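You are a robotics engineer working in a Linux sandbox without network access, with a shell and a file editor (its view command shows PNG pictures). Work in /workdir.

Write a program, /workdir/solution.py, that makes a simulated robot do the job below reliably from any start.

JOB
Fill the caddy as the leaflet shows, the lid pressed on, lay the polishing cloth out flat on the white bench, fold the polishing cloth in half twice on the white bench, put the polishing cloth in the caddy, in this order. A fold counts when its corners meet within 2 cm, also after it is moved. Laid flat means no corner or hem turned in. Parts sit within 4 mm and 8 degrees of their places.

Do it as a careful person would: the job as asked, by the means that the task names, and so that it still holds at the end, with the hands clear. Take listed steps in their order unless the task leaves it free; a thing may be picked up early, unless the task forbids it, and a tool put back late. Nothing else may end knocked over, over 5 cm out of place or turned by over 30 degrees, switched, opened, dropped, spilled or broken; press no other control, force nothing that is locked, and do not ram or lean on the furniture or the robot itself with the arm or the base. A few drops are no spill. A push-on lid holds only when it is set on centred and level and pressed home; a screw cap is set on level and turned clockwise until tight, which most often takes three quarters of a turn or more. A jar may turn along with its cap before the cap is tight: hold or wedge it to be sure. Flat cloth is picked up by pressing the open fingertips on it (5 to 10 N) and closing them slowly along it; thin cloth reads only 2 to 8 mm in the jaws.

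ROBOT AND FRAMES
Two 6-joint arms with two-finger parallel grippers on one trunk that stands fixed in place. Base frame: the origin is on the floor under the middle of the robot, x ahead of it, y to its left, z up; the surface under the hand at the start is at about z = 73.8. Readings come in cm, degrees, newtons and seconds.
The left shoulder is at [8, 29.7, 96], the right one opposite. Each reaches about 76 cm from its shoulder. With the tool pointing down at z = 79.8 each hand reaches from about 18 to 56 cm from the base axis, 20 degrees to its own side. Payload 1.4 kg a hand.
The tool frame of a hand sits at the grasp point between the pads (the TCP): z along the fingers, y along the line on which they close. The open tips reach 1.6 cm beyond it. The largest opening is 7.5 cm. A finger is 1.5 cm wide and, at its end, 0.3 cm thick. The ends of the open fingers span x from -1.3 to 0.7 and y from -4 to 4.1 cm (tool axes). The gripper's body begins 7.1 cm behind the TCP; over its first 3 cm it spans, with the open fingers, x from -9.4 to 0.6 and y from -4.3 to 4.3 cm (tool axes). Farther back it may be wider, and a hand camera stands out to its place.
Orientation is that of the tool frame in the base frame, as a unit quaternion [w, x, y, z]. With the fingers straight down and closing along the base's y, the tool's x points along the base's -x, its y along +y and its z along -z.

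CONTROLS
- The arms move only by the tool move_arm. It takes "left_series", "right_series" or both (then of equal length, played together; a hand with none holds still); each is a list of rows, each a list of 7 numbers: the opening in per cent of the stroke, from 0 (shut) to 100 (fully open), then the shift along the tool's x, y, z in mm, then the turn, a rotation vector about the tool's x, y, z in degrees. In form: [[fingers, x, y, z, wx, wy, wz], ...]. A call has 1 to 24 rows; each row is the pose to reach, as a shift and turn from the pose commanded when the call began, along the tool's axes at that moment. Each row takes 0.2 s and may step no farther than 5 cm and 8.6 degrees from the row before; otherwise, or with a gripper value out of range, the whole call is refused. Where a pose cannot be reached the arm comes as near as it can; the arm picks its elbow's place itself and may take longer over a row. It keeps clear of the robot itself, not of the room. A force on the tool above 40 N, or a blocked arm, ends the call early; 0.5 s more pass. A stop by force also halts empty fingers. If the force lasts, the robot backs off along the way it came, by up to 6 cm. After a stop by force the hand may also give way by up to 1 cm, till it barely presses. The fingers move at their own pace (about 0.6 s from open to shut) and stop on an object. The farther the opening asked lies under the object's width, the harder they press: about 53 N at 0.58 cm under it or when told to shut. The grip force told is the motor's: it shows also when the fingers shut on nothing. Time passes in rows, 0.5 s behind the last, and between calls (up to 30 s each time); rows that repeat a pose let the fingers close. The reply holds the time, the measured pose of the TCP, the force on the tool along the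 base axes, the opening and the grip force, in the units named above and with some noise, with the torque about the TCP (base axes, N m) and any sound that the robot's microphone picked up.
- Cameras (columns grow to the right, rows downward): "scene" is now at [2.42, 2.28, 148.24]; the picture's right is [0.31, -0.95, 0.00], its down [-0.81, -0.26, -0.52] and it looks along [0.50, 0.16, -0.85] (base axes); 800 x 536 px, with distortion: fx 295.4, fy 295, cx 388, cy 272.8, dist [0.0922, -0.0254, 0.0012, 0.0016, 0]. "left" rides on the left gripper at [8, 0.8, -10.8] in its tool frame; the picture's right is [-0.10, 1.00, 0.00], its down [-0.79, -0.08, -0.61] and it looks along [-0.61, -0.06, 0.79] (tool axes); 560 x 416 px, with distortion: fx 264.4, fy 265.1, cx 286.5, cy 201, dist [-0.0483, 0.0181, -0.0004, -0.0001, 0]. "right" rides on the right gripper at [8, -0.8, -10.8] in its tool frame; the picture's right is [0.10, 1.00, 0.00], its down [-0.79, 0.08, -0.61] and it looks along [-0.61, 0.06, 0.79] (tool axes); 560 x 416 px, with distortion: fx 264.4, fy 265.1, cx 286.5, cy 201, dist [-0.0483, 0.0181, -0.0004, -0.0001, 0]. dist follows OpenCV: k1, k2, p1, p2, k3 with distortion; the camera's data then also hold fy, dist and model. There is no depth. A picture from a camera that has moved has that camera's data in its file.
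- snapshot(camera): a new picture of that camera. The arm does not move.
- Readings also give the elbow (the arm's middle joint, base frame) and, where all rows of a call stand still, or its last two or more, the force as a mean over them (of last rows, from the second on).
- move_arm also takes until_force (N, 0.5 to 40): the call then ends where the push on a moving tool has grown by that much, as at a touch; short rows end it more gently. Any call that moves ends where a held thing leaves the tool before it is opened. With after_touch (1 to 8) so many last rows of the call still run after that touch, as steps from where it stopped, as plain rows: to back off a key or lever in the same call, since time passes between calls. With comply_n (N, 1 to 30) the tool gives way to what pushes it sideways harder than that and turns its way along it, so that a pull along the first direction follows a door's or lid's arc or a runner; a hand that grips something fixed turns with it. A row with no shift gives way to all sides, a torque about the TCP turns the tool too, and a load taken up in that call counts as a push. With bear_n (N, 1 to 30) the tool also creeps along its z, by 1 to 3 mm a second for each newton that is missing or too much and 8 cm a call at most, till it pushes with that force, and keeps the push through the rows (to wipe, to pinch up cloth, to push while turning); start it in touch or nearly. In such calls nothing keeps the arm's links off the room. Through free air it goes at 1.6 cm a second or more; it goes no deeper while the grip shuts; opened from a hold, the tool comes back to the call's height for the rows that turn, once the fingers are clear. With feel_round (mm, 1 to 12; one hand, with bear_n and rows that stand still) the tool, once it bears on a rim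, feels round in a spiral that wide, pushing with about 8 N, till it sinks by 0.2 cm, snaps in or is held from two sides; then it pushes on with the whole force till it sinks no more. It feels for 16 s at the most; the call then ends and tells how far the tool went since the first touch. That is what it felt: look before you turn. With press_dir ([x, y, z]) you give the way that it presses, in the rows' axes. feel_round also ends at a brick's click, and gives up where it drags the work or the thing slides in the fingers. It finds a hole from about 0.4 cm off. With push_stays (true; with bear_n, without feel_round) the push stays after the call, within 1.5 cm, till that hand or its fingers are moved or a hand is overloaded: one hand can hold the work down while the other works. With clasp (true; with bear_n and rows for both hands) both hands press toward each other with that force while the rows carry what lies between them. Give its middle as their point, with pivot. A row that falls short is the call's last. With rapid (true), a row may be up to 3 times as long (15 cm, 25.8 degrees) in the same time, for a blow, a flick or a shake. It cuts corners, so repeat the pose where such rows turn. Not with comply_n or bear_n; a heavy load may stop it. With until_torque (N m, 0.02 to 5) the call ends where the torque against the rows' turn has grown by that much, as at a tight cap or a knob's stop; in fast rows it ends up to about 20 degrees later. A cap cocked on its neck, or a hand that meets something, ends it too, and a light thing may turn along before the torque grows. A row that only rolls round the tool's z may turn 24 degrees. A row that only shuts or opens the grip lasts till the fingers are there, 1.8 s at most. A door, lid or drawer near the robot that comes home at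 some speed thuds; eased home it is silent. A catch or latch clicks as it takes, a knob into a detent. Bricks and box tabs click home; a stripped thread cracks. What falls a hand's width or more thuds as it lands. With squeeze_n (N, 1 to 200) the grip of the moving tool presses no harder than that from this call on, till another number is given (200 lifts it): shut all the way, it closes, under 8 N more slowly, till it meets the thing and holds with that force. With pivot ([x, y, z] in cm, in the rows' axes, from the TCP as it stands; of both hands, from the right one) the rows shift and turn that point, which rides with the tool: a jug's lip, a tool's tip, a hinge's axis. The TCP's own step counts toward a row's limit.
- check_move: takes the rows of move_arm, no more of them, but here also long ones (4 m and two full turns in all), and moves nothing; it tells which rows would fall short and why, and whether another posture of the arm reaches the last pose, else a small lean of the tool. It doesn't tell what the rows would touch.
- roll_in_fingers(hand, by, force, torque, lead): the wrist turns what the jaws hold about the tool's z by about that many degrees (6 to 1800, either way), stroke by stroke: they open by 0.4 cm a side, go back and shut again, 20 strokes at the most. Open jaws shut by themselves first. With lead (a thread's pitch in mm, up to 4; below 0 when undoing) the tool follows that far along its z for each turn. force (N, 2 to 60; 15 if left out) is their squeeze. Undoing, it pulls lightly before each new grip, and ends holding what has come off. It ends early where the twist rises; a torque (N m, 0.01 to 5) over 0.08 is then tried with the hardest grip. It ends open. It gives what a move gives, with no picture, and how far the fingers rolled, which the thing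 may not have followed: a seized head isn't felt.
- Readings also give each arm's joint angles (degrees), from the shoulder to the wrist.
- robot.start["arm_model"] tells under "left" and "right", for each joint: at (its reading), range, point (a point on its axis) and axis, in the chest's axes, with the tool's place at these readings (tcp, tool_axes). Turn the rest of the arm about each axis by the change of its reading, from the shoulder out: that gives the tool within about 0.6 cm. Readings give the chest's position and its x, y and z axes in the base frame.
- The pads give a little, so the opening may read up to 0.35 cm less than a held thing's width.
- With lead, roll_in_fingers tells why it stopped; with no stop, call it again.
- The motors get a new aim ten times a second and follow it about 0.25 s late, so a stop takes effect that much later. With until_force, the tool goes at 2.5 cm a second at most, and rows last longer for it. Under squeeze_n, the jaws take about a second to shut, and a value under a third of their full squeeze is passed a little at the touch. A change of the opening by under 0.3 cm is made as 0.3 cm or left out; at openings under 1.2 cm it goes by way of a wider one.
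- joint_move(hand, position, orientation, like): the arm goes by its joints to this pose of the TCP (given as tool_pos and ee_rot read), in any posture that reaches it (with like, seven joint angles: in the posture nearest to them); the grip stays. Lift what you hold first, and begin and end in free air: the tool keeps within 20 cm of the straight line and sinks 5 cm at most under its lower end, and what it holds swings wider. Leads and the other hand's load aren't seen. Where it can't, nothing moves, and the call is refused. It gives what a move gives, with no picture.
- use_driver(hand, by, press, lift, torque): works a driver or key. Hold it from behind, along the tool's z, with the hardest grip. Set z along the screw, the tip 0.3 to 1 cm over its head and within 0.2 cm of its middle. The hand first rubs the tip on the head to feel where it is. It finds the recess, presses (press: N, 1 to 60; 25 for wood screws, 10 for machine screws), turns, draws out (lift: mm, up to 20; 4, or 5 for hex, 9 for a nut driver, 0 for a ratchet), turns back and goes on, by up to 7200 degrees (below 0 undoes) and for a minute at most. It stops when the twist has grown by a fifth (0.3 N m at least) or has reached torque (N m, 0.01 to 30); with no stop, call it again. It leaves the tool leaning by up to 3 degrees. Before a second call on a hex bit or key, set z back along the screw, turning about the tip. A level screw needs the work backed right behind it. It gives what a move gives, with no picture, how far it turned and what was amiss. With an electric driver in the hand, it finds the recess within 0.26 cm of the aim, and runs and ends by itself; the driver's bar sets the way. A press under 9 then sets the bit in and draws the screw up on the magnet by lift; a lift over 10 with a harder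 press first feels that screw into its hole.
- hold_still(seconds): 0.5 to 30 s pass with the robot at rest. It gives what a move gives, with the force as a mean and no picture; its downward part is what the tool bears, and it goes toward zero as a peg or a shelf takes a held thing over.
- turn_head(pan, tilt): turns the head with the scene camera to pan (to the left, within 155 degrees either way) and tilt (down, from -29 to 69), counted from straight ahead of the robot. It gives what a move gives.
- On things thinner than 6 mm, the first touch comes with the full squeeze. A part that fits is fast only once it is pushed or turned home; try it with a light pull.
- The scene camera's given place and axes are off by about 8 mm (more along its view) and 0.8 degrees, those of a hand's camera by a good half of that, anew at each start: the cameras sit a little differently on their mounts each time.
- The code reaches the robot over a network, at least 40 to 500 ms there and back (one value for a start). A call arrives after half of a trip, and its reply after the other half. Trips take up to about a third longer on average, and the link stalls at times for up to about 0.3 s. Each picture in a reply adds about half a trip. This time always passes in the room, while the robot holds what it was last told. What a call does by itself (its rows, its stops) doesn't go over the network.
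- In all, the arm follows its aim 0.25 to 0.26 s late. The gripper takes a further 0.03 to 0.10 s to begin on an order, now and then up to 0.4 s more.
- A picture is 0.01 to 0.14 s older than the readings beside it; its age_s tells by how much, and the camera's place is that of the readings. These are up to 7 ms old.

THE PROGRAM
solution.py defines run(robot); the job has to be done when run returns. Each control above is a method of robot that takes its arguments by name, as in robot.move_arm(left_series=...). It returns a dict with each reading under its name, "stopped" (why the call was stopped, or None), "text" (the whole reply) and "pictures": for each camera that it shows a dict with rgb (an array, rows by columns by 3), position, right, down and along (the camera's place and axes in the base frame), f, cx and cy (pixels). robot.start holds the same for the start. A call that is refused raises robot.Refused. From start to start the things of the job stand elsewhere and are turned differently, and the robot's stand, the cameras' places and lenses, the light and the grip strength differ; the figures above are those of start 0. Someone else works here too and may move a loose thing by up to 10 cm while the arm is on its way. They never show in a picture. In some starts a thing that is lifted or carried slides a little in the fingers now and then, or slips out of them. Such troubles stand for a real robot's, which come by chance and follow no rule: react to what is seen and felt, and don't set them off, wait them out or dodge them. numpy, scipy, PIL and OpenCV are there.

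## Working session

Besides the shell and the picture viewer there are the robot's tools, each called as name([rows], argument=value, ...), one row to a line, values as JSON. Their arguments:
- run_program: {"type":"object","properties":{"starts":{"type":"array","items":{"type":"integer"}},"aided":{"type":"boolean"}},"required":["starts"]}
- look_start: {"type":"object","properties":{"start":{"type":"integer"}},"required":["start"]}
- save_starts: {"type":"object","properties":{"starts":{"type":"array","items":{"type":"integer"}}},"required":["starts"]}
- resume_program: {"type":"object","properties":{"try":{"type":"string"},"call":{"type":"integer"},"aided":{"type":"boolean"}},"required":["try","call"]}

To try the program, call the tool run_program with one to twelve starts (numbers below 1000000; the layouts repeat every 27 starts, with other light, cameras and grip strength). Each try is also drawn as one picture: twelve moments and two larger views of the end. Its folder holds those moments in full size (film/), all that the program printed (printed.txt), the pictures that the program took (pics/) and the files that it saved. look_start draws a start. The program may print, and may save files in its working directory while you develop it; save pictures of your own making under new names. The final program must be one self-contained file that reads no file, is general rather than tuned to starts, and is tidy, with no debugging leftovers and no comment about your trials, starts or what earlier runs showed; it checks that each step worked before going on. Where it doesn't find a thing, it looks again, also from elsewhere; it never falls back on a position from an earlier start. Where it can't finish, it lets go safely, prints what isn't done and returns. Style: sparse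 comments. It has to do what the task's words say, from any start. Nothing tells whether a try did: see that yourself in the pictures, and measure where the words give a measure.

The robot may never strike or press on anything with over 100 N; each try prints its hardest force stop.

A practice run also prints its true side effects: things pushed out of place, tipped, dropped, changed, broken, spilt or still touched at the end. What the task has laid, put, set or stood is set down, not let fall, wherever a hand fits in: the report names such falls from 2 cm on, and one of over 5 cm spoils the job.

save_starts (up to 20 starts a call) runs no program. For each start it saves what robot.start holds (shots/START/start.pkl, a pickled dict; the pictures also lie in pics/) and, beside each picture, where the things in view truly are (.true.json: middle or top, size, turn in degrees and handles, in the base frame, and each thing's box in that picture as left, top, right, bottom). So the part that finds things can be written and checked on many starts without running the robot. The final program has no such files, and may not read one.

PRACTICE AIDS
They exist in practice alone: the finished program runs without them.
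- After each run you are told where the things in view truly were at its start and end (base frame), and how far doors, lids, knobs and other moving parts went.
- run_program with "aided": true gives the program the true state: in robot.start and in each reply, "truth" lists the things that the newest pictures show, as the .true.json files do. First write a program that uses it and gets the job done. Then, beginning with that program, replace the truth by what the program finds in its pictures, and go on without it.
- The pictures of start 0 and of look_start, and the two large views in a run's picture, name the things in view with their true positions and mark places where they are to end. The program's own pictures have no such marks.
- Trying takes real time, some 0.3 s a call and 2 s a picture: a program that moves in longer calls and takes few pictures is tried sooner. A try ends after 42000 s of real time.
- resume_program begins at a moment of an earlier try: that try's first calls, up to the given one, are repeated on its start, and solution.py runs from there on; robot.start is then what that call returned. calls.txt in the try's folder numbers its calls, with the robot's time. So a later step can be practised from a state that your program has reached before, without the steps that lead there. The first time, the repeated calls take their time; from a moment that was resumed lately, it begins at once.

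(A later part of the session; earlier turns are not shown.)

```bash
cd /workdir/dev && cat rig.py && cat cdbg.py && cat state.py c6.py opt.py
```

```text
# ---------------------------------------------------------------- looking and moving

class Rig(Arms):
    """The arms and cameras in the room; poses here are true ones, as far as the pictures tell."""

    def __init__(self, robot):
        super().__init__(robot)
        views = {hand: View(robot.snapshot(camera=hand)["pictures"][hand]) for hand in HANDS}
        self.world = World({hand: inv(fk(hand, self.q[hand])) @ views[hand].told for hand in HANDS})
        self.world.q = self.q
        self.white = {}
        self.heap = np.zeros((0, 3))
        self.fingers_seen = {}
        for hand, view in views.items():
            view.hand, view.q = hand, self.q[hand]
            self.fingers_seen[hand] = self.gap(hand) > 7 and self.world.observe_fingers(view, self.gap(hand)) > 0.7

    @property
    def bench(self):
        return self.world.place("bench")

    def tool(self, hand):
        return self.world.tool(hand, self.q[hand])

    def solve(self, hand, T, strict=True):
        q = ik(hand, T, strict)
        if q is None:
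            return None
        q = q - self.world.joint_error(hand, q)
        if strict and ((q < JOINT_MIN) | (q > JOINT_MAX)).any():
            return None
        return np.clip(q, JOINT_MIN, JOINT_MAX)

    def look(self, hand=None):
        camera = hand or "scene"
        view = View(self.robot.snapshot(camera=camera)["pictures"][camera])
        view.hand = hand
        if hand:
            view.q = self.q[hand]
            self.world.arm_moved(hand, view.q)
            if not self.fingers_seen[hand] and self.gap(hand) > 4 and not self.world.riders(hand):
                self.fingers_seen[hand] = self.world.observe_fingers(view, self.gap(hand)) > 0.7
        view.T = self.world.camera(view)
        back = inv(view.T)
        hidden = view.hull(apply(back, SHELF.corners + SHELF_AT), 3) & (hand is None)
        for other in HANDS:
            for points in gripper_parts(self.gap(other)):
                hidden |= view.hull(apply(back @ self.tool(other), points), 4)
            q = self.q[other] + self.world.joint_error(other, self.q[other])
            for a, b, radius in limbs(other, q) if other != hand else []:
                hidden |= view.hull(apply(back, np.vstack([a + BALL * (radius + 0.7), b + BALL * (radius + 0.7)])), 3)
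        view.clear = ~hidden
        if "bench" in self.world.slot:
            self.balance(view)
        dbg("look", self, view)
        return view

    def balance(self, view):
        white, weight = bench_white(view, self.bench, ~self.cover(view, "bench"))
        total, sum_ = self.white.get(view.hand, (1e-3, 1e-3 * np.percentile(view.smooth, 70, axis=(0, 1))))
        self.white[view.hand] = total, sum_ = total + weight, sum_ + weight * white
        view.white = sum_ / total

    def cover(self, view, name):
        """The pixels in which other things stand before this one."""
        def far(thing):
            return norm(self.world.place(thing)[:2, 3] - view.T[:2, 3])

        mask = np.zeros_like(view.clear)
        for other, on in self.world.on.items():
            if other in (name, "leaflet", self.world.on.get(name)) or self.world.on.get(name) in HANDS:
                continue
            if name in ("bench", "caddy") or on in HANDS or far(other) < far(name) - 1:
                mask |= view.hull(apply(inv(view.T) @ self.world.place(other), SHAPES[other].corners), 2)
        return mask

    def observe(self, view, name, need=0.5, commit=True):
        clear = view.clear
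        edge_maps(view)
        view.clear = clear & ~self.cover(view, name)
        support = self.world.observe(view, name, need, commit)
        dbg("observe", self, view, name, support)
        view.clear = clear
        return support

    def in_sight(self, view, name):
        px = view.project(apply(self.world.place(name), np.vstack([P for _, P, _ in SHAPES[name].skin()])))
        return (view.shows(px) * (sample(np.float32(self.cover(view, name)), px) < 0.5)).mean()

    def distance(self, points, skip=(), low=0.0):
        """From points to the walls and to whatever stands on the bench."""
        local = apply(inv(self.bench), points)
        room = np.minimum(BENCH_HALF[0] - local[..., 0], BENCH_HALF[1] - local[..., 1]) - 1.5
        beside = local[..., 1] + BENCH_HALF[1]
        room = np.minimum(room, np.maximum(beside + 1, local[..., 2] - 4))
        room = np.minimum(room, np.maximum(beside + 12, local[..., 2] - 19))
        for name in self.world.on:
            if name in skip or self.world.on[name] in HANDS:
                continue
            local = apply(inv(self.world.place(name)), points)
            if name == "leaflet":
                top = LEAFLET_FACE[2]
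                before = local @ unit([-top[2], 0, top[0]])
                room = np.minimum(room, np.max([before, np.abs(local[..., 1]) - top[1], local[..., 2] - top[2]], 0) - 1)
            else:
                if name == "caddy":
                    in_tray = TRAY_HALF - np.abs(local - TRAY_MIDDLE)[..., :2].max(-1)
                    local[..., 2] += low + np.clip(in_tray, 0, CADDY_TOP - CADDY_FLOOR)
                near = (local[..., 2] ** 2 < 400) & (norm(local[..., :2]) < SHAPES[name].radius + 8)
                room[near] = np.minimum(room[near], SHAPES[name].distance(local[near]))
        if len(self.heap) and "cloth" not in skip:
            room = np.minimum(room, spatial.cKDTree(self.heap).query(points, distance_upper_bound=11)[0] - 2.5)
        return np.minimum(room, 8)

    def room(self, hand, qs, gap, load=None, skip=(), partner=None):
        """The least free space round the arm and its load, for each set of joint readings."""
        qs = [q + self.world.joint_error(hand, q) for q in qs]
        local = np.vstack(gripper_parts(gap))
        grounded = local[:, 2] > -2
        if load is not None:
            local, grounded = np.vstack([local, load]), np.r_[grounded, np.ones(len(load), bool)]
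        balls = [limb_balls(hand, q) for q in qs]
        points = np.array([np.vstack([b, apply(fk(hand, q), local)]) for q, (b, _) in zip(qs, balls)])
        radii = np.r_[balls[0][1], np.zeros(len(local))]
        low = 1.3 * np.r_[0 * balls[0][1], grounded]
        room = (np.minimum(self.distance(points, skip, low), points[..., 2] - self.world.level + low) - radii).min(1)
        outer, size = points[:, 15:], radii[15:]
        own = np.minimum(SHELF.distance(outer - SHELF_AT), norm(outer - arm_root(hand) + UP * 2) - 6) - size - 1.5
        room = np.minimum(room, own.min(1))
        room = np.minimum(room, (norm(points[..., :2] - [-2, 0]) - radii).min(1) - 6)
        other = OTHER[hand]
        if other not in skip:
            for k, q in enumerate([self.q[other]] * len(qs) if partner is None else partner):
                centres, sizes = limb_balls(other, q)
                jaws = apply(fk(other, q), np.vstack(gripper_parts(self.gap(other)))[::3])
                between = spatial.distance.cdist(points[k], np.vstack([centres, jaws])) - np.r_[sizes, np.ones(len(jaws))]
                room[k] = min(room[k], (between.min(1) - radii).min() - 3.5)
        return room

    def load(self, hand):
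        for name in self.world.riders(hand):
            return apply(inv(self.tool(hand)) @ self.world.place(name), SHAPES[name].corners)
        return None

    def line(self, hand, goal, step=2.0, start=None, ease=True):
        """Joint readings along a straight way."""
        start = self.tool(hand) if start is None else start
        d = untwist(inv(start) @ goal)
        length = max(norm(d[:3]) / step, norm(d[3:]) / (2.2 * step), 0.01)
        t = np.linspace(0, 1, int(np.ceil(length)) + 1)[1:]
        if ease:
            t = np.r_[t[:-1], 1 - 0.25 * t[0], 1]
        return [self.solve(hand, blend(start, goal, k), False) for k in t]

    def go(self, hand, qs, grip=None, **options):
        grip = self.grip[hand] if grip is None else grip
        return self.follow({hand: [(q, grip) for q in qs]}, **options)

    def glide(self, hand, goal, step=1.5, grip=None, **options):
        return self.go(hand, self.line(hand, goal, step), grip, **options)

    def jaws(self, hand, grip, rows=2, **options):
        return self.play({hand: [(self.order[hand], grip)] * rows}, **options)

    def detours(self, hand, ends):
        """Ways by the joints between two sets of readings, from the lowest to the most roundabout."""
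        def through(*stops):
            return np.vstack([np.linspace(a, b, int(np.abs(b - a).max() / 2) + 2) for a, b in zip(stops, stops[1:])])

        for out in (0, 9):
            for height, draw_in in ((0, 0), (8, 0), (12, 0), (16, 0), (20, 0), (25, 0), (25, 0.3), (34, 0.3)):
                sides = []
                for q in ends:
                    T = self.world.tool(hand, q)
                    up = shifted(T, UP * max(0, self.world.level + height - T[2, 3]) + [out * (T[0, 3] < 32), 0, 0])
                    sides.append([q] + self.line(hand, up, 1.5, T, False))
                middle = through(sides[0][-1], sides[1][-1])
                middle += np.outer(np.sin(np.linspace(0, np.pi, len(middle))), [0, -110, 60, 0, 0, 0]) * draw_in
                yield np.vstack([sides[0], middle, sides[1][::-1]])
        dice = np.random.default_rng(0)
        for _ in range(80 * (not self.world.riders(hand))):
            yield through(ends[0], *(0.8 * a + 0.2 * b + dice.normal(0, 18, 6) for a, b in (ends, ends[::-1])), ends[1])

    def route(self, hand, goal, gap, load=None, skip=()):
        """The first way to the goal that has room to spare, else the one with most room."""
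        ends = [self.q[hand], goal]
        tight = self.room(hand, ends, gap, load, skip)
        best = (-np.inf, None)
        for way in self.detours(hand, ends):
            way = np.clip(way, JOINT_MIN, JOINT_MAX)
            tips = np.array([fk(hand, q)[:3, 3] for q in way])
            allowed = np.min([tight[k] + 0.15 * norm(tips - tips[-k]) - 0.3 for k in (0, 1)], 0)
            spare = (self.room(hand, way, gap, load, skip) - np.minimum(allowed, 1.8)).min()
            if spare > best[0]:
                best = (spare, way)
            if spare > 0:
                break
        dbg("route", self, hand, len(best[1]), best[0], tight)
        if best[0] < -1.6:
            raise Blocked(f"the {hand} arm has no free way")
        return thinned(hand, best[1])

    def travel(self, hand, goal, grip=None, load=None, skip=()):
        """Takes a hand to a pose, or to joint readings, round whatever is in its way."""
        goal = goal if goal.ndim == 1 else self.solve(hand, goal, False)
        load = self.load(hand) if load is None else load
        for _ in range(4):
            why = self.go(hand, self.route(hand, goal, max(self.gap(hand), grip or 0), load, skip), grip)
            if not why and not self.synced[hand] and self.room(hand, [self.q[hand]], self.gap(hand), load)[0] > 1.5:
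                self.sync(hand)
            if not why or not why.startswith("short"):
                return why
            # Held off by the robot's own body: lifting the wrist frees the camera.
            self.go(hand, [np.clip(self.q[hand] - [0, 0, 0, 24, 0, 0], JOINT_MIN - 2, JOINT_MAX)])
        return why

    def hides(self, hand, q, watch):
        """The share of the watched points that the arm hides from the head."""
        eye = np.array([2.0, 0.0, 148.0])
        centres, radii = limb_balls(hand, q)
        centres = np.vstack([centres, apply(fk(hand, q), [[-3, 0, -6], [0, 0, -1]])]) - eye
        aside = norm(np.cross(unit(watch - eye)[:, None], centres)) - np.r_[radii, 7, 5]
        return (aside.min(1) < 2.5).mean()

    def park(self, hands=HANDS, watch=None):
        """Draws arms back to where they hide least of the bench, or of the watched points."""
        if watch is None:
            watch = plane_grid(self.bench @ pose(p=[-13, 0, 0]), (20, 45), 5).reshape(-1, 3)
        for hand in hands:
            qs = [np.array([heading(self.bench[:3, 0]) + SIDE[hand] * turn, *bend, 0, 0])
                  for turn in (-25, -10, 5, 25, 50) for bend in ((-48, 100, 80), (-45, 130, 50), (15, 85, 55))]
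            qs = [q for q in qs if abs(q[0]) < JOINT_MAX[0]]
            room = self.room(hand, qs, STROKE, skip=[OTHER[hand]])
            cost = [20 * self.hides(hand, q, watch) + max(0, 5 - free) + 0.004 * np.abs(q - self.q[hand]).max()
                    + 0.5 * (q[1] > 0) for q, free in zip(qs, room)]
            for k in np.argsort(cost)[:3]:
                with contextlib.suppress(Blocked):
                    if np.abs(qs[k] - self.q[hand]).max() < 5 or not self.travel(hand, qs[k]):
                        break


def thinned(hand, way):
    """As few of the joint readings as make rows of a good length, with a soft end."""
    kept = [way[0]]
    for q, following in zip(way[1:], way[2:]):
        if row_share(hand, kept[-1], following) > 0.82:
            kept.append(q)
    return kept[1:] + [0.25 * kept[-1] + 0.75 * way[-1], way[-1]]


def _DL(rig, p):
    a = apply(inv(rig.bench), p); return np.round(np.stack([a[..., 0] + BENCH_HALF[0], BENCH_HALF[1] - a[..., 1], a[..., 2]], -1), 1)
def _corners(rig):
    c = _D.truth.get('polishing cloth')
    if not c or 'own_corners' not in c: return None
    return np.array(c['own_corners']) + apply(rig.world.place('caddy'), UP * 1.5) - _D.truth['caddy']['centre']
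def _meet(P):
    if P is None: return ''
    D = spatial.distance.cdist(P, P)
    return 'MEET %s all %.1f' % (np.round(min([D[0, 1], D[2, 3]], [D[0, 3], D[1, 2]], key=max), 1), D.max())
def dbg_flaw(o, *m): o.measures = m
def dbg_cloth(rig, o, sides):
    v = _D.view; S = 6
    d, l = np.meshgrid(np.arange(47, -3, -1 / S), np.arange(-1, 64, 1 / S), indexing='ij')
    im = sample(v.rgb, v.project(apply(rig.bench, np.stack([d - BENCH_HALF[0], BENCH_HALF[1] - l, 0 * d], -1))))
    def px(p): a = _DL(rig, v.at_height(v.project(p), rig.world.level)); return np.array([int((a[1] + 1) * S), int((47 - a[0]) * S)])
    for t in o.vertices(): cv2.putText(im, '%.0f' % (100 * t.square), tuple(px(t.point - t.inward * 2) + [-8, 4]), 0, 0.45, (255, 0, 0), 1)
    P = _corners(rig); f = o.flaw(sides)
    for k, p in enumerate(P if P is not None else []):
        cv2.circle(im, tuple(px(p)), 2, (0, 0, 255), -1); cv2.putText(im, str(k), tuple(px(p) + [3, -3]), 0, 0.4, (0, 0, 255), 1)
    dbg('image', rig, 'top', im)
    say('CLOTH', len(sides), 'area %.2f' % (o.area / CLOTH_SIDE ** 2), 'flaw', float(f), *[np.round(m, 1) for m in o.measures if f < 3], *(('open', _D.truth['polishing cloth']['lies_open'], np.round(P[:, 2] - rig.world.level, 1) if f < 3 else '', _meet(P) if sides else '') if P is not None else ()))
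    if f < 1.5 or not getattr(_D, 'once', 0): _D.once = 1; dbg('stage', rig, 's%d' % _D.calls); _D.notes.pop()
    _D.notes.append('%s%.0f' % ('aFG'[len(sides)], 100 * o.area / CLOTH_SIDE ** 2))
    _D.n = getattr(_D, 'n', 0) + 1
    if _D.n > globals().get('MAXN', 99) or (globals().get('STRICT') and sides and f > 1): raise KeyError('enough')
< truncated lines 279-310 >
...1Z14Q5/j2JnSVDhJeD8YcWNZ9Jtx1NUTf2vBhdbex8sJvHPjUjejse85aeBR8zyk/aE3wyW0E/9Dl4KtI+c09Ah+uAvAn6gDfFl3wswgCnf9I0D+fA7rQzKCXWwY6ohagr9gNunPmoMd1HXSKBkC/RfU3XYv/tIUD/vzgb7jc3xsTVfd3m66HUnUidsif10JesfG3fEs+7M8vwb6lBdZzc5jndRKjLHE7P/+Kn9t/qd2+/y55UJRuhIf/G5nf28mScX/q+/9v0wH5Pboo8Gw24yeVf/IzhTJ7SQfxUZINHWk6zzkH3T8hxZQ3Ioy3VJ9ns16qilboJzrfMlj/K/51cNP2UotBgi2w6Hr1Dhp0X4zuMHshJ957X4h3/8p1SCzt+/44dR1qOF4yx07TDPU+Sc9f1KOLJstuDagqzZz/ktWs1Ozh+HM8x9/2t/1vbiMu5fWmT+biioSTOeofOZDmep69EfYy30/ssySMGAeJNaszZsfumIX3aQV+/mzZRch4VvdWdrMjcsnQKdfypUjR83gGV/A4UXfbf+WCYhlsPZJk75HHhOQ218Vdt6JFuuT8diulJOJBwTGu2doxxJHXywZoRCKJnMJzN3P22xHaj3iv3BQ6S+xmNtPJyD5G3mpSyI5IfU28O7DbmedxOcnW6VTIwlJDvLuwZ4zpai1Ja/ogWZ1zNq5i67jWUztM8n09cXvDKgGUu97Qt/3FQmRz2rOmY4kC8gTfc0nwgzYEn9xd4B+6AnwVmcBvrh98uHaAP5E9+LbcBz8LZ9D5Pwj6536gC30a9HI9QEeU0ld8CrpzzqDHVQE6RX/6/YgAn4jiWcwUlwY4rkuAb1kMdX8E9dBHUCdizZvOn1P3kZBvaYJz6BTsz8Vh3xI+ML2eU/FrOL6c3eMRjrSM75NecZvxk9W0bo6q65DK6jPjIT3BeDy1qiJh/MQ/eLSDqfO5vOuIJEf32mc0rwhLPJzpurWDTAjwC0EEM1ZE7OvD3v3jv7rXJSZbh+ku8aWzEq04W0U8jNrSEy/ZSD5JUn5xy2+E7FgznizM0UwMrJGli5elQfujGJoyZL4RATYHVi0fEphxfO5cNI91E5uNqqrrY1Kix8hd8nFeSfuEEdfS2gaLRlmkf4/Hxt5skLzmcoE2UvkeETtiGhmfz4FO2fu0eJY8JfcyjWQM+Uijlx9P6q0Xlkdue9M819ip40PqaaO7RhhRwwLzToa9X4kTNvP0A5NPEwapDuJPzKMJi16nIIUkX5Lf9J243Z14Mu4k32nZRRcJ59OO23w9L5IraFltizreEW+qPaba2l+RUkkH5z7Uyide0W/TZ98+QvoH6Zc/k2XG+l9FPCNbvpIDfVULV4zWkR0t5xZ5ewrgQ8dyIgVdjZD6vMjwaE9DXA6+55Qf9GDbtE8u5R9K+SpSfnOV4MN1EfyJKsG35Qj4WbiCzn8e6J+bgS50MOjl6oKOaBvoKyqD7lw96HH96XynM5rmzSHgE80U57ZgGq8YCzguPcC3HIO6/xaoh7IyTteJqPvkIK+4HPItvLXT59BG2J8XwL6FileDeU6GhIb5ZSQi28sMhyLLQzCD9cm2LpGrSEvn/UTu3Yhf887amUl6VstlMmZpT+w9kT5isa3JY36XQbL7M1PgiqDF+Oa7q0KX40Z+vf+k1do+GiE3MujgAqnRnkzCZfKlD83ZCpJorr6g87mfnKUiKus5P58MyOJlCDZrJpmKT3RKDnwi9eICeNTDGmYcn/I8xCprS4/XStwg/Z3ekMq7pfhevuFH3k1+4dvFRFGSkJrf7uaPZL30rsiOZe8Iievf2OKuciFWgad+d2S/kIWNwm0fD4ugthNiG59XSiMpueQY+zglnLGELTDSZYLwYIsPP7yMHnF0PXz6mDaVMNo0lv/uYhixNLfO8fLRUDKaIb1NvyWe7LC90HSQJZ04EYA+dMafIx0WFMQPJncTl+5dU8mSeEle1DTu36/sSnIXdXAH3RgmNdO/DVuX0uHeFuUoJfMR8g2DvpkkGxO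u2cLQUSimhLcEL+hT6jVFG6QPbnezN8BzXBw61iUMEy3ge74d/KApn1zKP5TyVWwCvzkB8OG6CP5EnuDbogd+FqGg868K+uc2oAv9dee0Xu4a0BFNAn3FnaA796fzfSnwQ/uANzdTXHTWNC73GuAVH6+bxnEpAb5lM9T9H0M9lLpPoHA6f34L8opRkG+5B+fQdtifU/EXYT13hnkuYJUj2nb2Amp4NZIcVVSKVqi6cVp/+Ue39OHJF1NiAZmE2yGFlUpFPYRmp5jNHMsuUkZSOp+FTRxHWtQ8Zahk+DUuuS88p5bR5ZA7qzIXJ1Y9Jitd+dY9OO9A8pq+KAtyHiV9JrkPMPd/JL7kx8tlXvlCutDWlKa8Y8CVWXIdi3UnZxwfXm/53bM2suMqokHzigoPklfv2v1y7Q58mjXlTC+7H069Ju2MEhE6+ujWmcJGSTzveIt/rpINNncR39/WqIPUvPvm3yjYhddqpCUNdIXg2TdO25rH7kM55oWXi++b41RhgsV1JTOq+uRfb/j4Nbnnlj9dTMQTcmDtx0pJ3YeE5xoG4nBqE2Ezm+PZ1sl+sib2g+IbiUGC7Fp3vUZUHhtdKb5xOlQaWb/w4og/d4aolY+8RF5bjbxLeHUT+czQ+pt39n/T00Jd1gccfaw3obBN5+zLldyQpUOvRsiao3juQs9XfropaDmjUIFIuh0+ze/So+xqgBvB91wZ/KClwCeX8g9NAV9Fym/uEPhwjYI/0TPwbbECP4tE0PkvBP3zRtCFvgV6uZ9AR9QJ9BX/dL6nAw/6CfBDZ4pLLJrGnx8GXK6p5zRe8RTguF4CvuU41P2p+x5AnagI8ufVkFfshnxLHJxDqXgH2LdMWU2v5y0wzw9IG5ncNZhAd8x5ZaLPVP2KF5EwNJ/jw4jWl5yVd6BVxmk7u66K31dDC0p1Kwf0dqLALlxZm7PqV3z9qEDmIeF+4oDT3ahnzZ+JEi+rmJfMwqhu6JpbyHIrFNBu+lGASwZnlFrrt1nS4E5ZRdO8sjXo1GV60fEe7RnHJ7nC78uncgN0g2dfcpKOOea3R3X3U20wGbVkXV2CJV4jks8o4aWClIOelFwSVsQ+/N9CIxM18IIoxqXDjpvQieGk9amF1tjBerGgSoILvhqb0V75fb6d3dnBx6GsgJUL6nepFZuiHR6kb3rdHVKxpm/7VHcq2bO1Wt84OZdQz3S8znf8OmGWUBuY0HaP9Ldx11DIryBCB2kXecZeI0XFUiTP7fl+nlCLKTzCN0wwCkkVH2uSQquYJodMzLnQey036ce3J4hR8zOf0/cZ4JDbe659erwNv/vovzp/A8I3ZVo4OIKMcI1myMrdRt6I5vHa62N3JdFGx4usvmEtBO3AtO855Qe9CXxyj4B/6OCWaV/FZPCbiwUfrlbwJzoBvi3J4GexFHT+r4P++THQhS4FvVzd33RE/9NWAnz/27/xoH9vt15O8yyMAX9eDbjcAcArbgIc1+/4Fg+ohx6DOlEC5M+rIa/o91u+ZQr255qwbxGH9Twf5vmem+qPloQ2/IpfwaT89gHvOKFfKfTN7VsNoZhrQhO/aBb+ZlZ2TPmQBtpbYsNZmvdP3uniruhK7sUjxIHMA/cNQjuJ7iMvrG1eS+Il/Suf8mySQ5uH92gHx21BiF1xo6+8DdK7OSApuMwMCfZHH0anN844PlqDWcwxJjP/Pfxtf9v/j42gi7IOEfhKip4xD/iqLYAFe5eOneQTwDeLXBlr5GYh2bd7JQgxJqw3Z60CqysXlryjrdlpIIBaS77Uya8SwAPc44c2fVDEZ03KbiMDFWTBpSjZykaLhbuDLPqOzkdFKwII33VJ5BmTzfc/bHcgjQ+3017ujCGkKn1TrN8fIrZuahu74JNMln+7O3X1wAnivhd90NneUjJm5GmShkMrUc/TIbrT8x5hdd5yZAPHMLFu3ok7Az49ROh81Qmdiy1EQTVzpdk8MZTxYjDV0oQXnXBmPHzTVRc/e29264KbBmrooWdb+HA1FvTN3Vi8ZznK6fZYsFiugLh/5erHrSevEGb3uETY3piRL8D3nPKDtgCfXD/wD6V8FSm/OS3w4SoDfyJ28G0JAT+LI6Dzfxr0z5+ALvSffj9KoN+yHXQtZoozA97cOuATLQOeBVfwNP68EXC5cwGvSN2HAd9yE+r+q6EeehvqROmQP6fijSDfguAc+gz25wKwb9GE9ZyKL5N8+l6Ebj8qEfh4c6zSAcvRWdtiOy9UKsLiFzJij61DN668YJrxa//e5upZkpNaTWyqV63vLasnzQ6+U8En6ogznDKVLIEtZKKRHjtZy4YONRQ+8BX6RiZUbUtqpWdCg93NIsnNfDOOz2zrPhOtHm4UU6srrfd+kGQXO/euOEMNMRUMcj9M0EJ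BGVv0ThTNxp1BxcN5xnOQgVUDCrkiha4S7D46pWLYsa43pXZIA2kG7LFm2mSAJPk8J9ztLXDhZbZuHwYRtE90d8uQxwJcML/z64hiAWHkXNxs+zaJ4JU8e0/R+gxZpnkpcp3WZZImaglKXXydcL3/UK1Uq4ScUCmeJBqGCSbruarX5UdJxbMP0722PiI3NCR3b+9nw/zFXLZZFdz4ydJlNx53MOIFVXYe0XZyuHqD0fnKWGXs/6qYgfb7vkFH7UDl5XAHPHWxzPmeuhYKyHnz9FjFUjyUsTNLkCuf2JlytOaa1jlS0aLb0lAxh7BuTm2wLH5EzAff81XgB/0UfHJLwD+0EnwVfcFv7gn4cN0GfyIMvi2nwc/CGXT+A0H//E/newToFMWBfstMcQ+AH8o3b5o35wl8olzgWZwXnMaf3wZcLnUfheOiA3yLFtT9laEeKgR1Iir+AOQV90C+xQnOodawP4+DfQsVnwvz3PJ841LFpD3o5vmlT1SnzPGhOz6FEQ/OIXkjrrk620L/0Z9hWjNrsjCTdFuZv0VF+QWxkKVUyvRIJ2kQxrB4c+kQIXikoTdH7jJ5I2/ZbZ2UcYIuMbhiv+58LMI+sXKOmuCM40M2tR+IZZDEl7h6LhaX0mGWGMudZ8a1sVk+xxkFY2MsysOZ1CXAg6TuOCdxFrHjt0KGtemFivj2fsQ9R0oBvcs/2dN0RA9PDF/U2hKyDve3NofuFNyKWoMvOzp9lsZynzwrunmXotYVdBz8JbfJMpsB2ezAU+SbMyUDs9IziQrVOb1PYwqJ5mvCUTlH7pHnPfZv5A8rJ3Jfbw50MqbBXEET8s0ydOjuxngpq73PiUVbnAUF6RYi3buDl3MtRFCj5HseuxecKLu195IT5ypU0Bc4cG//CvzRO/mb/6AjPtjXo3il0BGNCte0te2xwIxMzZmDdprIat4nR8V9BWT6geoabtZqYtbwzhjGxXcJYXcOX5/WKlLkcniB87VzJOV7rgZ+0FPgk9sF/qFJ4KsoBX5zDuDDlQv+RJRvC+VnUQk6/386331AjysPdIpminsNPGhp4IcqAG8uCfhE0sCz0AX8OXVfOOAVRwDH1Qj4lr1U3R/qoVS8FeTPJSGvqA35lrNwDqX251S8PKznKTDPU4z47F2yv2+1e9JIbroraJ6VQEXkuaJ/8Datx4f6+0sITuuFY+1PB8hjV2PDn7DQouU+tHPfedAijUTZNqVbX4nb3d3pCg6ceLNE5NhInyAKrljH9nKJ9Izjw8W3WtuSbjnakHCsHEvborTaELXiIh98YbRJWHthAGbw0Rlp0lBFVXdZXb/SbcIOOlIp85V2Ymtdd/qzPM4o0KlFS6fPG2c2NRdYZUdinUK72az7Y5GPSeu2kRcb8H7Rzv012muQArsq49u2d+QcLYnxsJAHZIIno3/8ZCOxMG3/McGMToLdpeuaeOcHUitof8Vnh09EC/3ALrllslhtYuI+j6kimhDxUb+wjB4F+IyGXjMwRMz957y4npiisgpbreXbNBFbC5PmbTk77FZ06xJzoy+KvJmvnB1xAnc5vtnwoDgZSfesPU1/NArZ7NMz7Xnqh0W7qwpy40tIq2trVoor3yQ3XHLsMnCpI7MYK0N1UB25iz+a3pghk9ThTdu3wSWflAHf88vgBy0IPrkK4B8qDb6KYeA35wo+XMbgT0T5tlB+Fn863/tAd84f9LhmissDvv9r4EGvB34oG/DmWoBPNAw8C+q+EMDlOgJeURJwXI8A3+IPdX8q/izUid5C/nw55BUXQr6FxXz6HPprnsG+5TCs58kwz9Pnxe4Pbn2DxAUqP+3pa/sVX27UbBNmSIu8ba8FS5/6Rpal2T2005JBGsdrc9DJDUj1g+eTKsllyN9harEYDStuSr4f9anQHuEATr9H821nHB+2Zqf7p7Y6I+bN0VJz5osh4WS2PINN+uiRfMv6s3stkbT9wvQIZhrMe7FPIvTLfHy0MvMa07E5aLLtUURppgJeOKpwiVdSFz2/XkrKftmE5qimMPlftMNptjx5wlVyiDVh7kZLbzWckfPIbNf5W8TgaM/iG1bJRNrWXa/rP+SSY/0OWvJLi0mfqFVsefcwsYNFo3qPfBmZ7xknr6YzTOyLapTV7ZmN/UyfdQcN9JOe6nfnd9gIY+OUMzvWHuDDmxvLHy68woL9JS9Ys5ttx1Flj8Qc3vugRUEuuRYcfnijj7Y3bb8HitgroN6gGIzCFGtFGV444TtTW0vOlPUTQdejBbSbX5GKBr0Gjzb0kMIDDoGfR1vJ9PznITeOtREvhCPfHCsoJ5rn8upVKZohC/A9bwQ/6KXgk9sO/qFD4Ku4Hfzm/MGH63TJtD9Rx2++Lf9p4wF9xTO/6c793m4kT+talALf3xV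40I+BH+oOvLmI3/hEroA/7wRc7iTgFQ0Ax7X8N3wLF9RD66FOdADy5+chrxj5W77FEvbn5bBvodZzAua59CUnSY6akV/xLNHbvMfqB4j9xgV99xANWrN4j+s6Ix7c/9ln3N3lNWGsTi+89IoWkrz38YVQpCGSEbk3+02WCFZ+5zV6YYf8jON7dRFrg8HHP8dj/21/2//mNiAsfKmdlR1xzF/RkLi6jlRW7OVX2s2BpIzzzn3Y/oEw9JSo0NzIg9mFM1VFPRfgFXILL5Zc50Ije9m39UczIjUeYbM1BnR47va85zbyU2TS+smFQhONxEqd/KyTvaPE5tAb2aJvPYh2gSU9d497EHdy9LuENngTTP7ZJW8DtxH3BrpGhcwjCYurPstV+H1Imv6LAofsaggHPuaddCb5RPSD3Xc/Lyki1HcdTR4VbCQ257rZZD7vJVUIU6NFs9vJpfJXzLYeGyEXvW1NlGsXRqx77ae8EyQw69wTq5I9e4m4/Kde7OvYcX2kZda8FnbUb7Th+dXD+QThddT0jfph8jzv0vkf00+Rq+cVn77NdIyszvC/0l97kXAp5Wuv4U8idnuqG9PI3SEfLHbfGslznfiqsO/cydJZaBb4njOAH3Q/+OR+Bf/Qq+CrOAx+c3fAh+tPvx9N0MvlBx3RmeKYQadoAei3ULoWT4Hvzw886CDgh1L3qQKfSB54Fhjw50WAy30BeEUqPhzwLWFQ978C9VCqTnQW8udUfAfkW8TgHKoF+/MK2LeM75tez6n40xNO5uJ0Uci/MZJP54kmtjvx9B03myx6fPxjFXlTE0848ehlG13H29h1ZWotT+KvBp/EVj5nQWMPuwUOnueacXwknxImm8JrSFW6BP5jQkpYmsfr+KOIcuLo4JhWFxoiIgr1jbVdR4jBoW91c9IEUJsBazyr41KUl+16yzORDyGiumNDWhchprQsvJCTDTsc55VvKpokmlj4Yr4qtpNtNdI21+S+fz/Kj4Tm5SUSofN9mq0EdxFmnmO7DQUDyDhBlZOWRBSZ6ztL88PuI4SNc7jB+33HSZV17lu2i3UTtC9Dbk0OXyNTUndFXX1mRGy0ey6RueswsYShamlyNw0+zbnocpv2J9JSWq/j+hgf8ry4QFt8hBf1XtuUNxDOgxNp+VJbty7Au32lBepUBfFbDiUH/aq5yF94q7Poob1EzuigUWrKZVKgn+HbPdkjZEl34MlPJ/MJW+X127HLXoJfKsX48IEUIm5spZbK9339cDyTb1vFONm5rFOY50UXkTmP5xDDIVHcDL7nD8APGoNPLm3HtH+oGfgqfgC/uT+d7xWgC/0M9HJniisHPa7boFP0S78FdC16gO9vBTxo6r5e4M2VAp/IGXgWMYA/ZwVcLhU/ATiuMMC3UHX/vVAPjYM6ERW/HvKKHpBv4YBz6D7Yn8fDvoWKD4B5Tn+PxSrxSwLyLgq+UrHIH4eZOTyqK72AskZo3nCd2YlonT68pZnvipZoXjePZD5MSMZWpm0d5Z9xfLIb2KRnn5iLOzfLOzd9MkIvioccqhLnoIYD11qamEURF+9yLvNCXpyc/Y5n9LAkbou/wdvyQhtv/zzbfYW1Ft7mUeB/5zE9EjRWf7LKG6GeefY3mRWUcZvzocei2pxIS+gl946VejhUq1vr7dlMco7iC45vQcfJvCJx+rBDe8iROCuXVfvCiavhRh0Vq6+RSlpnNIa884nzVoVnIvyY8CyVKrXq248I13Ni/B6GXSR9pPy74eBuYnADr/4eHTEU7SC3sSqGG9XjmGSFXF58TFZsaEuMPg65Fmolxr4J2QTbjvHwGeL2bLsu3wvK2FT5Jbo4zwgzttQ+YdmSTz58ntZP515OKI1bbj7V8IAw2Htx7purFwijy0kZuXYZ5IMninODPh0kT1bdKlyhJoJZHS6+1QjkxO9yOd3rlXix9ZN29f7XanhDtUAL3cXliPI9FwU/6K3gk0v5hwqDr+KfzncX0D8fAV3omeKEQXfuNehxXQWdojmg3yINuhb2wPen7msGfugS4M0dBD6RA/AsSMCf//q7AryiK+C4+t2m8S23oe7fBfVQKn4t5M+5Ia+YDPmWe3AOXQ37cyreA9ZzH5jnujznxu9zRqMnESzpbjLxSFolIW2Efhde2qdoJEDjhZ28zli/zKZBtMyWEgazNGccHxQVYbX2pDYKlUiMOJYdgD7Sb92spLUKewhpJgawLkbqpgtiNruq40W25FOD1k04PGnVWz0Ob2zyPOacAdqOe5THlI6+VcZCz4PFo5gsUVZTYEzOAUUcK+3+TK9PCfHkvnwTdsoLlx5tGu+yrSWt2B5OdK68T1bcaSydv+8qGXauVuFz3Sni1Ps1GvPOvSSfG0TpB61oIlIETwnMjVfAC25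u8e1fwYYON/VsCFBiwS9TDM8Ez5VF+l+j0j/4mqBVSmf5m0QRGjv4eh3zpyVY9cmmy6si9+D+jb4sufOSUHGtg2F0RAwuDMva6Bfkgad8p1izGmywB0eEmsqjBlLzjSH94UP3iOd14u5XNzUTOePLU6xVOgncvH3sQnQNmTD70s3ukSLS/zD3RM4lK7w++vKHcy80cboim4I/jSae4yRleqBtO9a1DU7uuuWOLD21yujYnVEu+J6Lgh/0QfDJFQH/0D+d79Wg868B+uczxTWDvqIb6M7Vgh5XEegUMYN+SzroWlD3ZQEPejfwQyOBN0fxiaKAZ/FrvgMudxXgFUUAx0XhW9Sh7v/ruaBOtBny5wKQV1SFfMur0elzKBWfC/uWIFjPG2Ces5Wfbgk+OoBkS0t0HjinIz9R7opI6fPY48kDjtrQNYhXeIjfsdhhxvFxbq06aivogPbKCPMErDNFcxSG7B0ersasWse/Gj42QUImhLfAWUk0qVzuvVjAGhuwmj48fHIT3mw3zrOr3RpNBApKTPQRKDYvkaHGUhfP2lgyTmOshHcvcnBU0uJDV9gm62T1FRBrzJhqdVM6sSfKO3lQNpP4/DSt/BV7PlGn+0hI7nYG4cR4xH5Y+BbRtTh428eIDNJL2+1m20dm9H7tInsVozFiDW9boBTtZyJ3fZoMn5IgSgwIkXOqWoyXp2RuW75yAc67E/yRdrEpLlA4sEzgSy1ZQJsvl0i/Eql0e22vznPCep45gs7f1/uhqFFd5jQLVF9Q3sAR8Y6wbXlSlLfzBjGreSzh+OknJDfL7AsuvK9J97YgB5157cT6BW0H4jyuE98SHZkE98ljWufwLSoNq5DD2o2+u7kQcg6Ln5Th2Ybcyhea8rYroi1cVxrSXHQQ/fGhNpoDaxHle075QWuCT+6fzvdL4GexE3T+Z4obAh1RSl8xEXTnKD2ubtApSgT9Fuq+RuD7XwIeNMUPjQLeHMUnouIp/Pk8wOV6AV7RB3BcNoBvoeIPQz20KWW6TrQc8ufykFc0gXwLFT8J+/NM2LeIwXquAPP8jMrLAd/UL4h2SkM8Vr4SFX+iPZozaI6Celnr4uysZhyfg+qdrX1YConzSg0K53jgloSdRVpjGlgmNjpfgNUEDdn3jZzerojs5vLw+uZaI4d7yQltKhYooirl1goXK3R7KjvccXiKlL39bjzsmxz2NBm/YainhMquhl/K3/GajA5wXVzBIoVi64JbTKULCKvHoRWspDsRwqmn112cRSYuHh31/ZRPrpurvTwuJJtYKJrrbbHoNlkvl8qixDhJyLvyy2o0dhIyBtkEC90I+dm66XNnERfqfrDxfW8eDw5UtSxWFubAVx4XR3ZzSWKG7AuhSZzyaGwHl9vwIS38RY0csg9djUOUN0mqKbgg1QkWs41TO7EGz6nXqyRfE7mK/DbJLB7Ew92TS6L0r5D1Qi1X9SVvkLsnHrUdUW0ltDvoD2ck1REq+3oHJmJU8MlEdMqcThh11FeqScirorHMpUmPH65Go6PCzTQvddHOkz2hD47qIvvGt9G2anqoI9eh7cNrayQCvufZ4Af9p/Mdg28L5WcxU5w/6OWygI6oKOgrYtCda42Z1uP6BDpF1H1+oGsxyTTN90fAg36cPM0PrQfeHBX/AXgWXoA/p3C5FF5xFeC4qPj9UPcvgnpoCdSJTCB/Lg55RSp+B5xDZ8P+XBz2LTthPWeBef5lakJbnGEABZY7l2Sx6CJmqUPht9Nm1qMqinj5KfrkNnTv7oKzt1YuQQ97Q2RcsvwwV0lZz4rdIUh5jVXFU39LdOm02Ekpz+0odN4815cjPihP3pBdoMAGG9SYHbzUkoBOS4Q10Fqn4EPj8Xstc/bgM3kjD9eJmqEby6pLhr4K4N5Th3WM+GqIQratW4cFBwmB+rmHssSnCFmyTtCzY4wIfMTh1k8/QXzWrhfqlXpI7tNy46g5qIXYPHbu3rzNGH3oV8+3WbUWZcj5TNIF7kImxukHA9wsMNvYqK/ITjPMqictUWAQhk8Wi0hXN8UiNfG+9/vP7cdznw6K7PjqjtnmtKeJZyzE/jejM5ebmWGW5SLNXdocuCk5Rc55xXvidcU7uYEhDlxfcCqvhVsCb5nXOTEiyITdidxtQ4vmYKev8wvLXmthsSyHWypGmkjGPGH1ZhoDxNROH6e3wQXNo6txt1mjhha2B/B2B25ARa9C/MVjopB19jhj++VdWCuLpDnA749Twff8T+d7FvgTxYJvy0xxTqALXQ16ubWgI0rpK34F3bkroMdF3Ufpt6wGXQtt4PtTPOg+4IdS8XHAJ2IEngWFP+8GXK4+4BWp+AOAb5k6NF333wL10AaoE1H5cyp+AvItN+Ac6gj7c0/Yt1yD9TwA5jn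nuZsy4saH0G7jK1WMy31mHJ+BtKdfOC864ytBtpadNXvxDrZKeuF4OzT7vYLYNU97fJZjg63ezbXYdLLD8PqZMLyVsWAsTfIArlvDVHu8+gjy5zPX6xY6jImyiTonunR04mbRBE2yHS400LJadt8IBWTGSG4nfRDPV3VJ1x2MKFa74GjvnU9ktLGCja4NN24ad+4PaOfGNAVhzmt2dhFCGe9bNorOx8drY9Q6CqRQ2POPiRNB6/HQ0kLBtXutsZFZ27LicD88v9Avq2i1JX5e8bgoX9wAp+xXR3QqxxDznUpuusd7kAO3npKYyEH8eV/SqTdiJiiL485Gq3B7zMBUfFx5cjdyPat2Le48KyIWlLx7r9pMyK20kslzYsauERpdp68J4pMf+c0jGmjR0Wu7OE98I4mgLcyvWt14cMXd5LfuEWbovcmV0wPO5kimgNDwFvdE+1vuLLHut8J7bONaPharoy+6g3WNoSE4+4TXh+WLj6MmZCLYFnEQHdtTnS9nueKP13fKh8vyX/yJ2kH//BboQl8Evdx+0BGl9BUVftOdkwGdIgbQb7EDXYtffP/y/86DDgTenBrwiZ4Cz4LCnwv/hssdAhyXOOBbwqDuT9VDlX6rE1F5RQnIt9DBOXQB7M93w76FWs99YZ7HKmxnd5tIm5mvzSbgNaGQ/BcP/Lf9bX/b3/a3/W1/2//69iB2fuxShX1I/nhopvqjUJTGXZ4Q7xSME7fE0kV5meOoHpXwshMJuGfzfbeGqBO4sLVk026bJNShvzsh9uEx/Kh1WEO88BI6knZ1oszUAr+d19QdpmCOz3/uttsoF4cXaltV2AT2EPeaExhr138hpaTct5lumY1Vn86VWaw6QU49/JrKocCNPc6XD3Tk0OJ4kvGNjpkNrlEOkF5QsR4vDHsw6K62Dkvo7Nhy1jgEvz+Xz5Xm44PYFn6an8HujMbr9dLX9xxG+e7JHAVz96DztgMxGjSx2AZbrEg764qKzqcuv3tlC3KUqpAwHU3Aj3sm39OQi1GQ7kIbz7WsOPuRJ7ffkTcEa1hZtsKEKEo1esjIaTIPXX943tcpfRV+psabmyS9GR+K67/8oQih2JxbflX6S9GnoVG2fG4HtJij3kRINAAJ+bUy3H/ugYyeXd18uCUej5vM2fdOJRlxeyS12vecQstLNLaIkhZ/fF61Bp/cf/MPpfyJKN8Wys8iF3T+DUD//NVvutCXQEf0BugrYtCdawI9LrnfdIpI0LWg+P4UD/o48EPRb7w5ZuBZUPhzbsDlzgW84oPfcFwiUPe/DPVQqk5E5c+jIa9I5VtG4Ryq8C/7c2Ofh8uGebrQkWbG6Y4U3xSHeHofdy/flNCUJfH0Lk72jikuLw1pDBlMYlIsUnawzKahiWfY4eXq6euTEv3jEoMh63+5RL/T3T5w+gKrIed/uTDbw8vP03f6CqfhgukrnN+v7Lj7/cfP7gWGi/5LdznVvchQ7L90P6K6xQylfnbHz3Zw8tzm8qNLynDZdBeju5P9dncn3x+dywyVIG6bvaNj4I8uJcOV0110vq6ePzpWGmpCh7vrz8+rabiWevNdfj4/33ytoRF0bXe393H70WVkaDHdRb/Na9fPHgvDDRDk42vv+fOtNhhu+dnlF0+/y8nn57juePH9Q7gwuswxpNmX4sL64+oSw1mG9Ib00Sk7FL5f26+955VNAb/WpQ8oz9R30bK8e7+mQnBwP5PWpLkm9CMqjrou78Pb2bP67Qxf+eB/eFQbRD9mwo7Wf3/O0tK7B1M+XMd5qiKcgq3/PEeV6eTaj3EGmtCP70IcdV1pX//ai70qpf8jz9n+78+ZY7ShJ6i4F9731a/neFr5ownAc7xC2f8tjobmeOqPJq4543Mu/9G6/uV54Tk7//053YxWvvL8/vvbS8Obxr+14/IPsXQRXG74dJobl/J5gdKnaa1io9/a0VvEkh38Pc4jyKWsaMASt0q8pTNKEddsmJXRt93LHbVI7GhuPqeNr9jaTn789gENMhozf2xln+Fz/Pacr//9OQVlLVZ/5hhAn1nifC911f++hJeOTPcjAYijLpz8nxzPnn9/zslvP1o7zpr+Xn89J9PPn/Sa1LyYgrj/J8/Z++/PScUHsTdZGxnaaVDvcGHnqjmN54U0qf5Z1O+H9j86Pwdmfk4Xjnja7Wop+2One+lcuE1MTAx+jNnPH4Y03+///jGy9t5iC8+twOvs5ZRswz78Gk5eE2GfRbmGmtCPqDjqOnvIqiPhmsylM36M/6hNfwy/eFovz1/rrMnPVczk5xrx8+XPv8LpV69/ver59ar316sfo2Hi50K74xP9939gzD5OTp5bt+/y8vj51iz/16Fi2JeyY5z+xxcq3xRc8uRU7SrNu+SCYV5vtlITGVY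OWtltmsJdH2vrti0pVUuwqWGPW1Mq8iJmpO2xrebPL4Dz397VnWfJiN1dC01/NrXWrGfmmpsPhXOsOK2peeN1d/x9ZgtN0xUdPeOs+qX31gcEKtiJlv4cDz8/p2X/B223Nsk='
def restore(cls, robot):
    rig = cls.__new__(cls); Arms.__init__(rig, robot); q = dict(rig.q)
    s = min(pickle.loads(zlib.decompress(base64.b64decode(_STATES))), key=lambda s: sum(norm(s['q'][h] - q[h]) for h in HANDS))
    w = World.__new__(World); w.__dict__.update(s.pop('world')); rig.__dict__.update(s); rig.world = w; rig.q = w.q = q
    rig.__dict__.setdefault('stance', {}); rig.__dict__.setdefault('released', [])
    if sum(norm(s['q'][h] - q[h]) for h in HANDS) > 0.3:
        for h in HANDS: rig.synced[h] = False; rig.grip[h] = rig.gap(h); rig.sync(h)
    return rig

def run(robot):
    rig = restore(Folder, robot); rig.sides = []; rig.stale = 0
    rig.pack_cloth()
    rig.park(); rig.look(); say('END', _meet(_corners(rig)))
MAXN = 10; DOWN = 1

MAXN = 14; DOWN = 1
```

```bash
cd /workdir/dev && tail -n +28 cdbg.py | cut -c1-330; echo ------; cat debug.py | cut -c1-260; cat build.py; ls /workdir/runs 2>/dev/null | tail -3; ls /workdir
```

```text
    if _D.n > globals().get('MAXN', 99) or (globals().get('STRICT') and sides and f > 1): raise KeyError('enough')
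def dbg_close(rig, v, o): o.view = v
def dbg_corner(rig, o, c, f):
    im = sample(o.view.rgb, o.view.project(plane_grid(o.plane, o.half, o.CELL)))
    def px(p): return tuple(np.round((apply(inv(o.plane), p)[:2] + o.half) / o.CELL).astype(int)[::-1].tolist())
    cv2.circle(im, px(c.point), 2, (255, 0, 0), -1)
    for leg in (f.along, f.inward) if f else []: cv2.line(im, px(f.point), px(f.point + 6 * leg), (0, 0, 255), 1)
    P = _corners(rig); b = ''; A = np.array([c.along, c.inward, UP])
    if P is not None and f:
        low = P[P[:, 2] < rig.world.level + 2.5]; b = (f.point - low[np.argmin(norm((low - f.point) * LEVEL))]) if len(low) else np.zeros(3)
        _D.bias = {**getattr(_D, 'bias', {}), o.view.hand: b * LEVEL * (norm(b * LEVEL) < 2)}; b = np.round(A @ b, 1)
    say('  corner', f and np.round(A @ (f.point - c.point), 1)[:2], 'seen-true', b)
    cv2.imwrite('k%03d.jpg' % _D.calls, im[::-1, ::-1, ::-1])
def dbg_hold(rig, value, cost, hold): say('  hold', float(value), float(cost), *['%s %s %.2f' % (h[0], _DL(rig, t.point)[:2], getattr(t, 'square', 9)) for h, t in hold.items()])
def _ways(rig, ways): return ['%s %s>%s roll %.0f>%.0f tilt %d bank %d lean %s' % (h[0], *[_DL(rig, s[:3])[:2].round().astype(int) for s in w[[0, -1]]], *[s[3] - heading(s[:3] - arm_root(h)) for s in w[[0, -1]]], w[0, 4], w[-1, 5], rig.reach(h, w[-1])[1]) for h, w in (ways or {}).items()]
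def dbg_lay(rig, cost, ways): say('  lay', float(cost), *_ways(rig, ways))
def dbg_half(rig, h): _D.half = '%.1f/%.0f' % (rig.gap(h), rig.state[h + '_finger_force'])
def dbg_pinch(rig, h, gap, s): say('  pinch', h, _D.half, gap, s.round()); _D.pinches = getattr(_D, 'pinches', []) + [gap]
def _fmt(v): return '[' + ' '.join('%.1f' % x for x in v) + ']'
def dbg_mates(rig, mates): _D.mates = mates
def dbg_down(rig, mates):
    _D.mates = mates = mates or _D.mates
    for h, m in mates.items() if globals().get('DOWN') else []:
        v = rig.look(h); cv2.imwrite('p%03d.jpg' % _D.calls, v.rgb[:, :, ::-1]); P = _corners(rig); t = rig.tips(h); A = np.array([m.along, m.inward, UP])
        if P is None: continue
        near = [k for k in range(4) if norm((P[k] - t) * LEVEL) < 11 and P[k, 2] > t[2] - 14]
        say('  DOWN', h[0], 'z %.1f' % (t[2] - rig.world.level), rig.gap(h), *['%d%s' % (k, np.round(A @ (P[k] + getattr(_D, 'bias', {}).get(h, 0) - rig.grounded(t)), 1)) for k in near], _meet(P) if len(near) > 1 else '')
def dbg_end(rig):
    rig.look(); say('END', _meet(_corners(rig))); _D.notes.append(_meet(_corners(rig)))
------


import time as _time, pickle as _pickle, os as _os, traceback as _tb
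np.set_printoptions(precision=2, suppress=True, linewidth=200)
_N = {'tin':'beeswax tin','lid':'tin lid','brush':'round wax brush','flask':'small oil flask','cork':'cork block','stand':'brush stand','caddy':'caddy','cloth':'polishing cloth'}
class _D:
    log = None; calls = 0; truth = {}; clock = 0; replies = []; last = {}; notes = []; mates = {}
class Spy:
    def __init__(self, robot):
        self.r = robot; self.start = robot.start; self.Refused = robot.Refused; self.note(robot.start, 'start', {})
    def note(self, r, name, k):
        t = r.get('truth')
        for x in ((t['things'] if isinstance(t, dict) else t) if t else []):
            _D.truth[x['name'] + ('_top' if 'top' in x else '')] = x
        _D.clock = r.get('clock', _D.clock); _D.last = r
        slim = {a: b for a, b in r.items() if a not in ('pictures', 'text')}
        slim['pictures'] = {c: {a: b for a, b in p.items() if a != 'rgb'} for c, p in r.get('pictures', {}).items()}
        _D.replies.append((name, k, slim))
        odd = {a: b for a, b in slim.items() if b and not a.startswith(('left_', 'right_', 'chest', 'head', 'clock', 'truth', 'pictures', 'arm_model')) and 'joints allow' not in a and 'stops so far' not in a}
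        if odd and _D.calls > getattr(_D, 'quiet', 0): _D.quiet = _D.calls + 6 * ('stopped' not in odd); say('  !', str(odd).replace(' hand out of reach, approached as far as the arm can', '')[:110])
    def __getattr__(self, name):
        def f(**k):
            r = getattr(self.r, name)(**k); _D.calls += 1; self.note(r, name, k); return r
        return f
def say(*a):
    if _D.log is None: _D.log = open('log.txt', 'w')
    print('%d %.0fs' % (_D.calls, _D.clock), *[('%.2f' % x if isinstance(x, float) else x) for x in a], file=_D.log, flush=True)
def _err(rig, name):
    t = _D.truth.get(_N.get(name))
    if t is None or name not in rig.world.on: return ''
    return 'err %s' % (apply(rig.world.place(name), UP * SHAPES[name].height / 2) - t['centre'])
def dbg(kind, rig, *a):
    if kind == 'follow':
        paths, why = a
        say('    follow', *['%s n%d %s' % (h[0], len(p), rig.q[h] - p[-1][0]) for h, p in paths.items()], why or '')
    elif kind == 'look':
        a[0].n = _D.calls; _D.view = a[0]
        _D.replies[-1][2]['view'] = dict(T=a[0].T, white=getattr(a[0], 'white', None), q=dict(rig.q), bench=rig.bench if 'bench' in rig.world.slot else None, tools={h: rig.tool(h) for h in HANDS}, gaps={h: rig.gap(h) for h in HANDS}, clear=np.packbits(a[0].cle
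    elif kind == 'observe':
        view, name, support = a
        say('   obs', view.hand, name, float(support), _err(rig, name))
        if support < 0.62:
            im = view.rgb.copy(); im[~view.clear] //= 2
            for p in np.round(edge_pixels(view, SHAPES[name], inv(view.T) @ rig.world.place(name))[1]).astype(int): im[p[1]:p[1] + 2, p[0]:p[0] + 2] = (255, 0, 255)
            cv2.imwrite('o%03d_%s.jpg' % (view.n, name), im[:, :, ::-1])
    elif kind == 'track': say('  track', a[0].hand, a[1], float(a[2]), a[3] is not None and a[3][:3, 3], a[3] is not None and a[3][2, 2] < .9 and 'LYING')
    elif kind == 'route': say('   route', a[0], a[1], float(a[2]), a[3])
    elif kind == 'plan':
        b = a[1]; say('PLAN', a[0], float(b[0]), *((b[1], b[2].tilt, b[2].azimuth, b[3], b[4] is not None and b[4][:3, 3]) if len(b) > 2 else a[2:]))
    elif kind == 'at': say('  at', a[1], (rig.tool(a[0]) - a[2])[:3, 3], rig.state[a[0] + '_wrist_force'])
    elif kind == 'align': say('  align', *a)
    elif kind == 'say': say('  ', a[1], rig.tool(a[0])[:3, 3], rig.gap(a[0]), rig.state[a[0] + '_wrist_force'])
    elif kind == 'slip': say('SLIP', a[0]); _D.notes.append('%d:%s' % (_D.calls, a[0]))
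    elif kind == 'stage':
        say('STAGE', *a); _D.notes.append('%s@%d' % (a[0], _D.calls))
        _pickle.dump({k: v.__dict__ if k == 'world' else v for k, v in rig.__dict__.items() if k not in ('robot', 'state')}, open('state_%s.pkl' % a[0], 'wb'))
    elif kind == 'image': cv2.imwrite('c%03d_%s.jpg' % (_D.calls, a[0]), a[1][:, :, ::-1])
    elif 'dbg_' + kind in globals(): globals()['dbg_' + kind](rig, *a)
    else: say(kind, *a)
_run = run
def run(robot):
    t = _time.time()
    try:
        _run(Spy(robot))
    except Exception:
        say(_tb.format_exc()); print(_tb.format_exc().splitlines()[-1])
    print(' '.join(_D.notes)[-400:], 'real %.0fs' % (_time.time() - t))
    _pickle.dump(_D.replies, open('replies.pkl', 'wb'))
import sys,re,os
mods=['kin','view','shapes','body','world','find','rig','parts']+[m for m in ('outline','hands','cloth') if os.path.exists(f'/workdir/dev/{m}.py')]
final=sys.argv[1]=='final'
src=''.join(open(f'/workdir/dev/{m}.py').read() for m in mods+(['job'] if final else sys.argv[1:]+['cdbg','debug']))
if final: src=re.sub(r'(?m)^ *dbg\(.*\n','',src)
compile(src,'solution.py','exec')
open('/workdir/solution.py','w').write(src);print(src.count('\n'),'lines')
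049_start7
050_start7
051_start7
dev
pics
runs
shots
solution.py
start0
v
```

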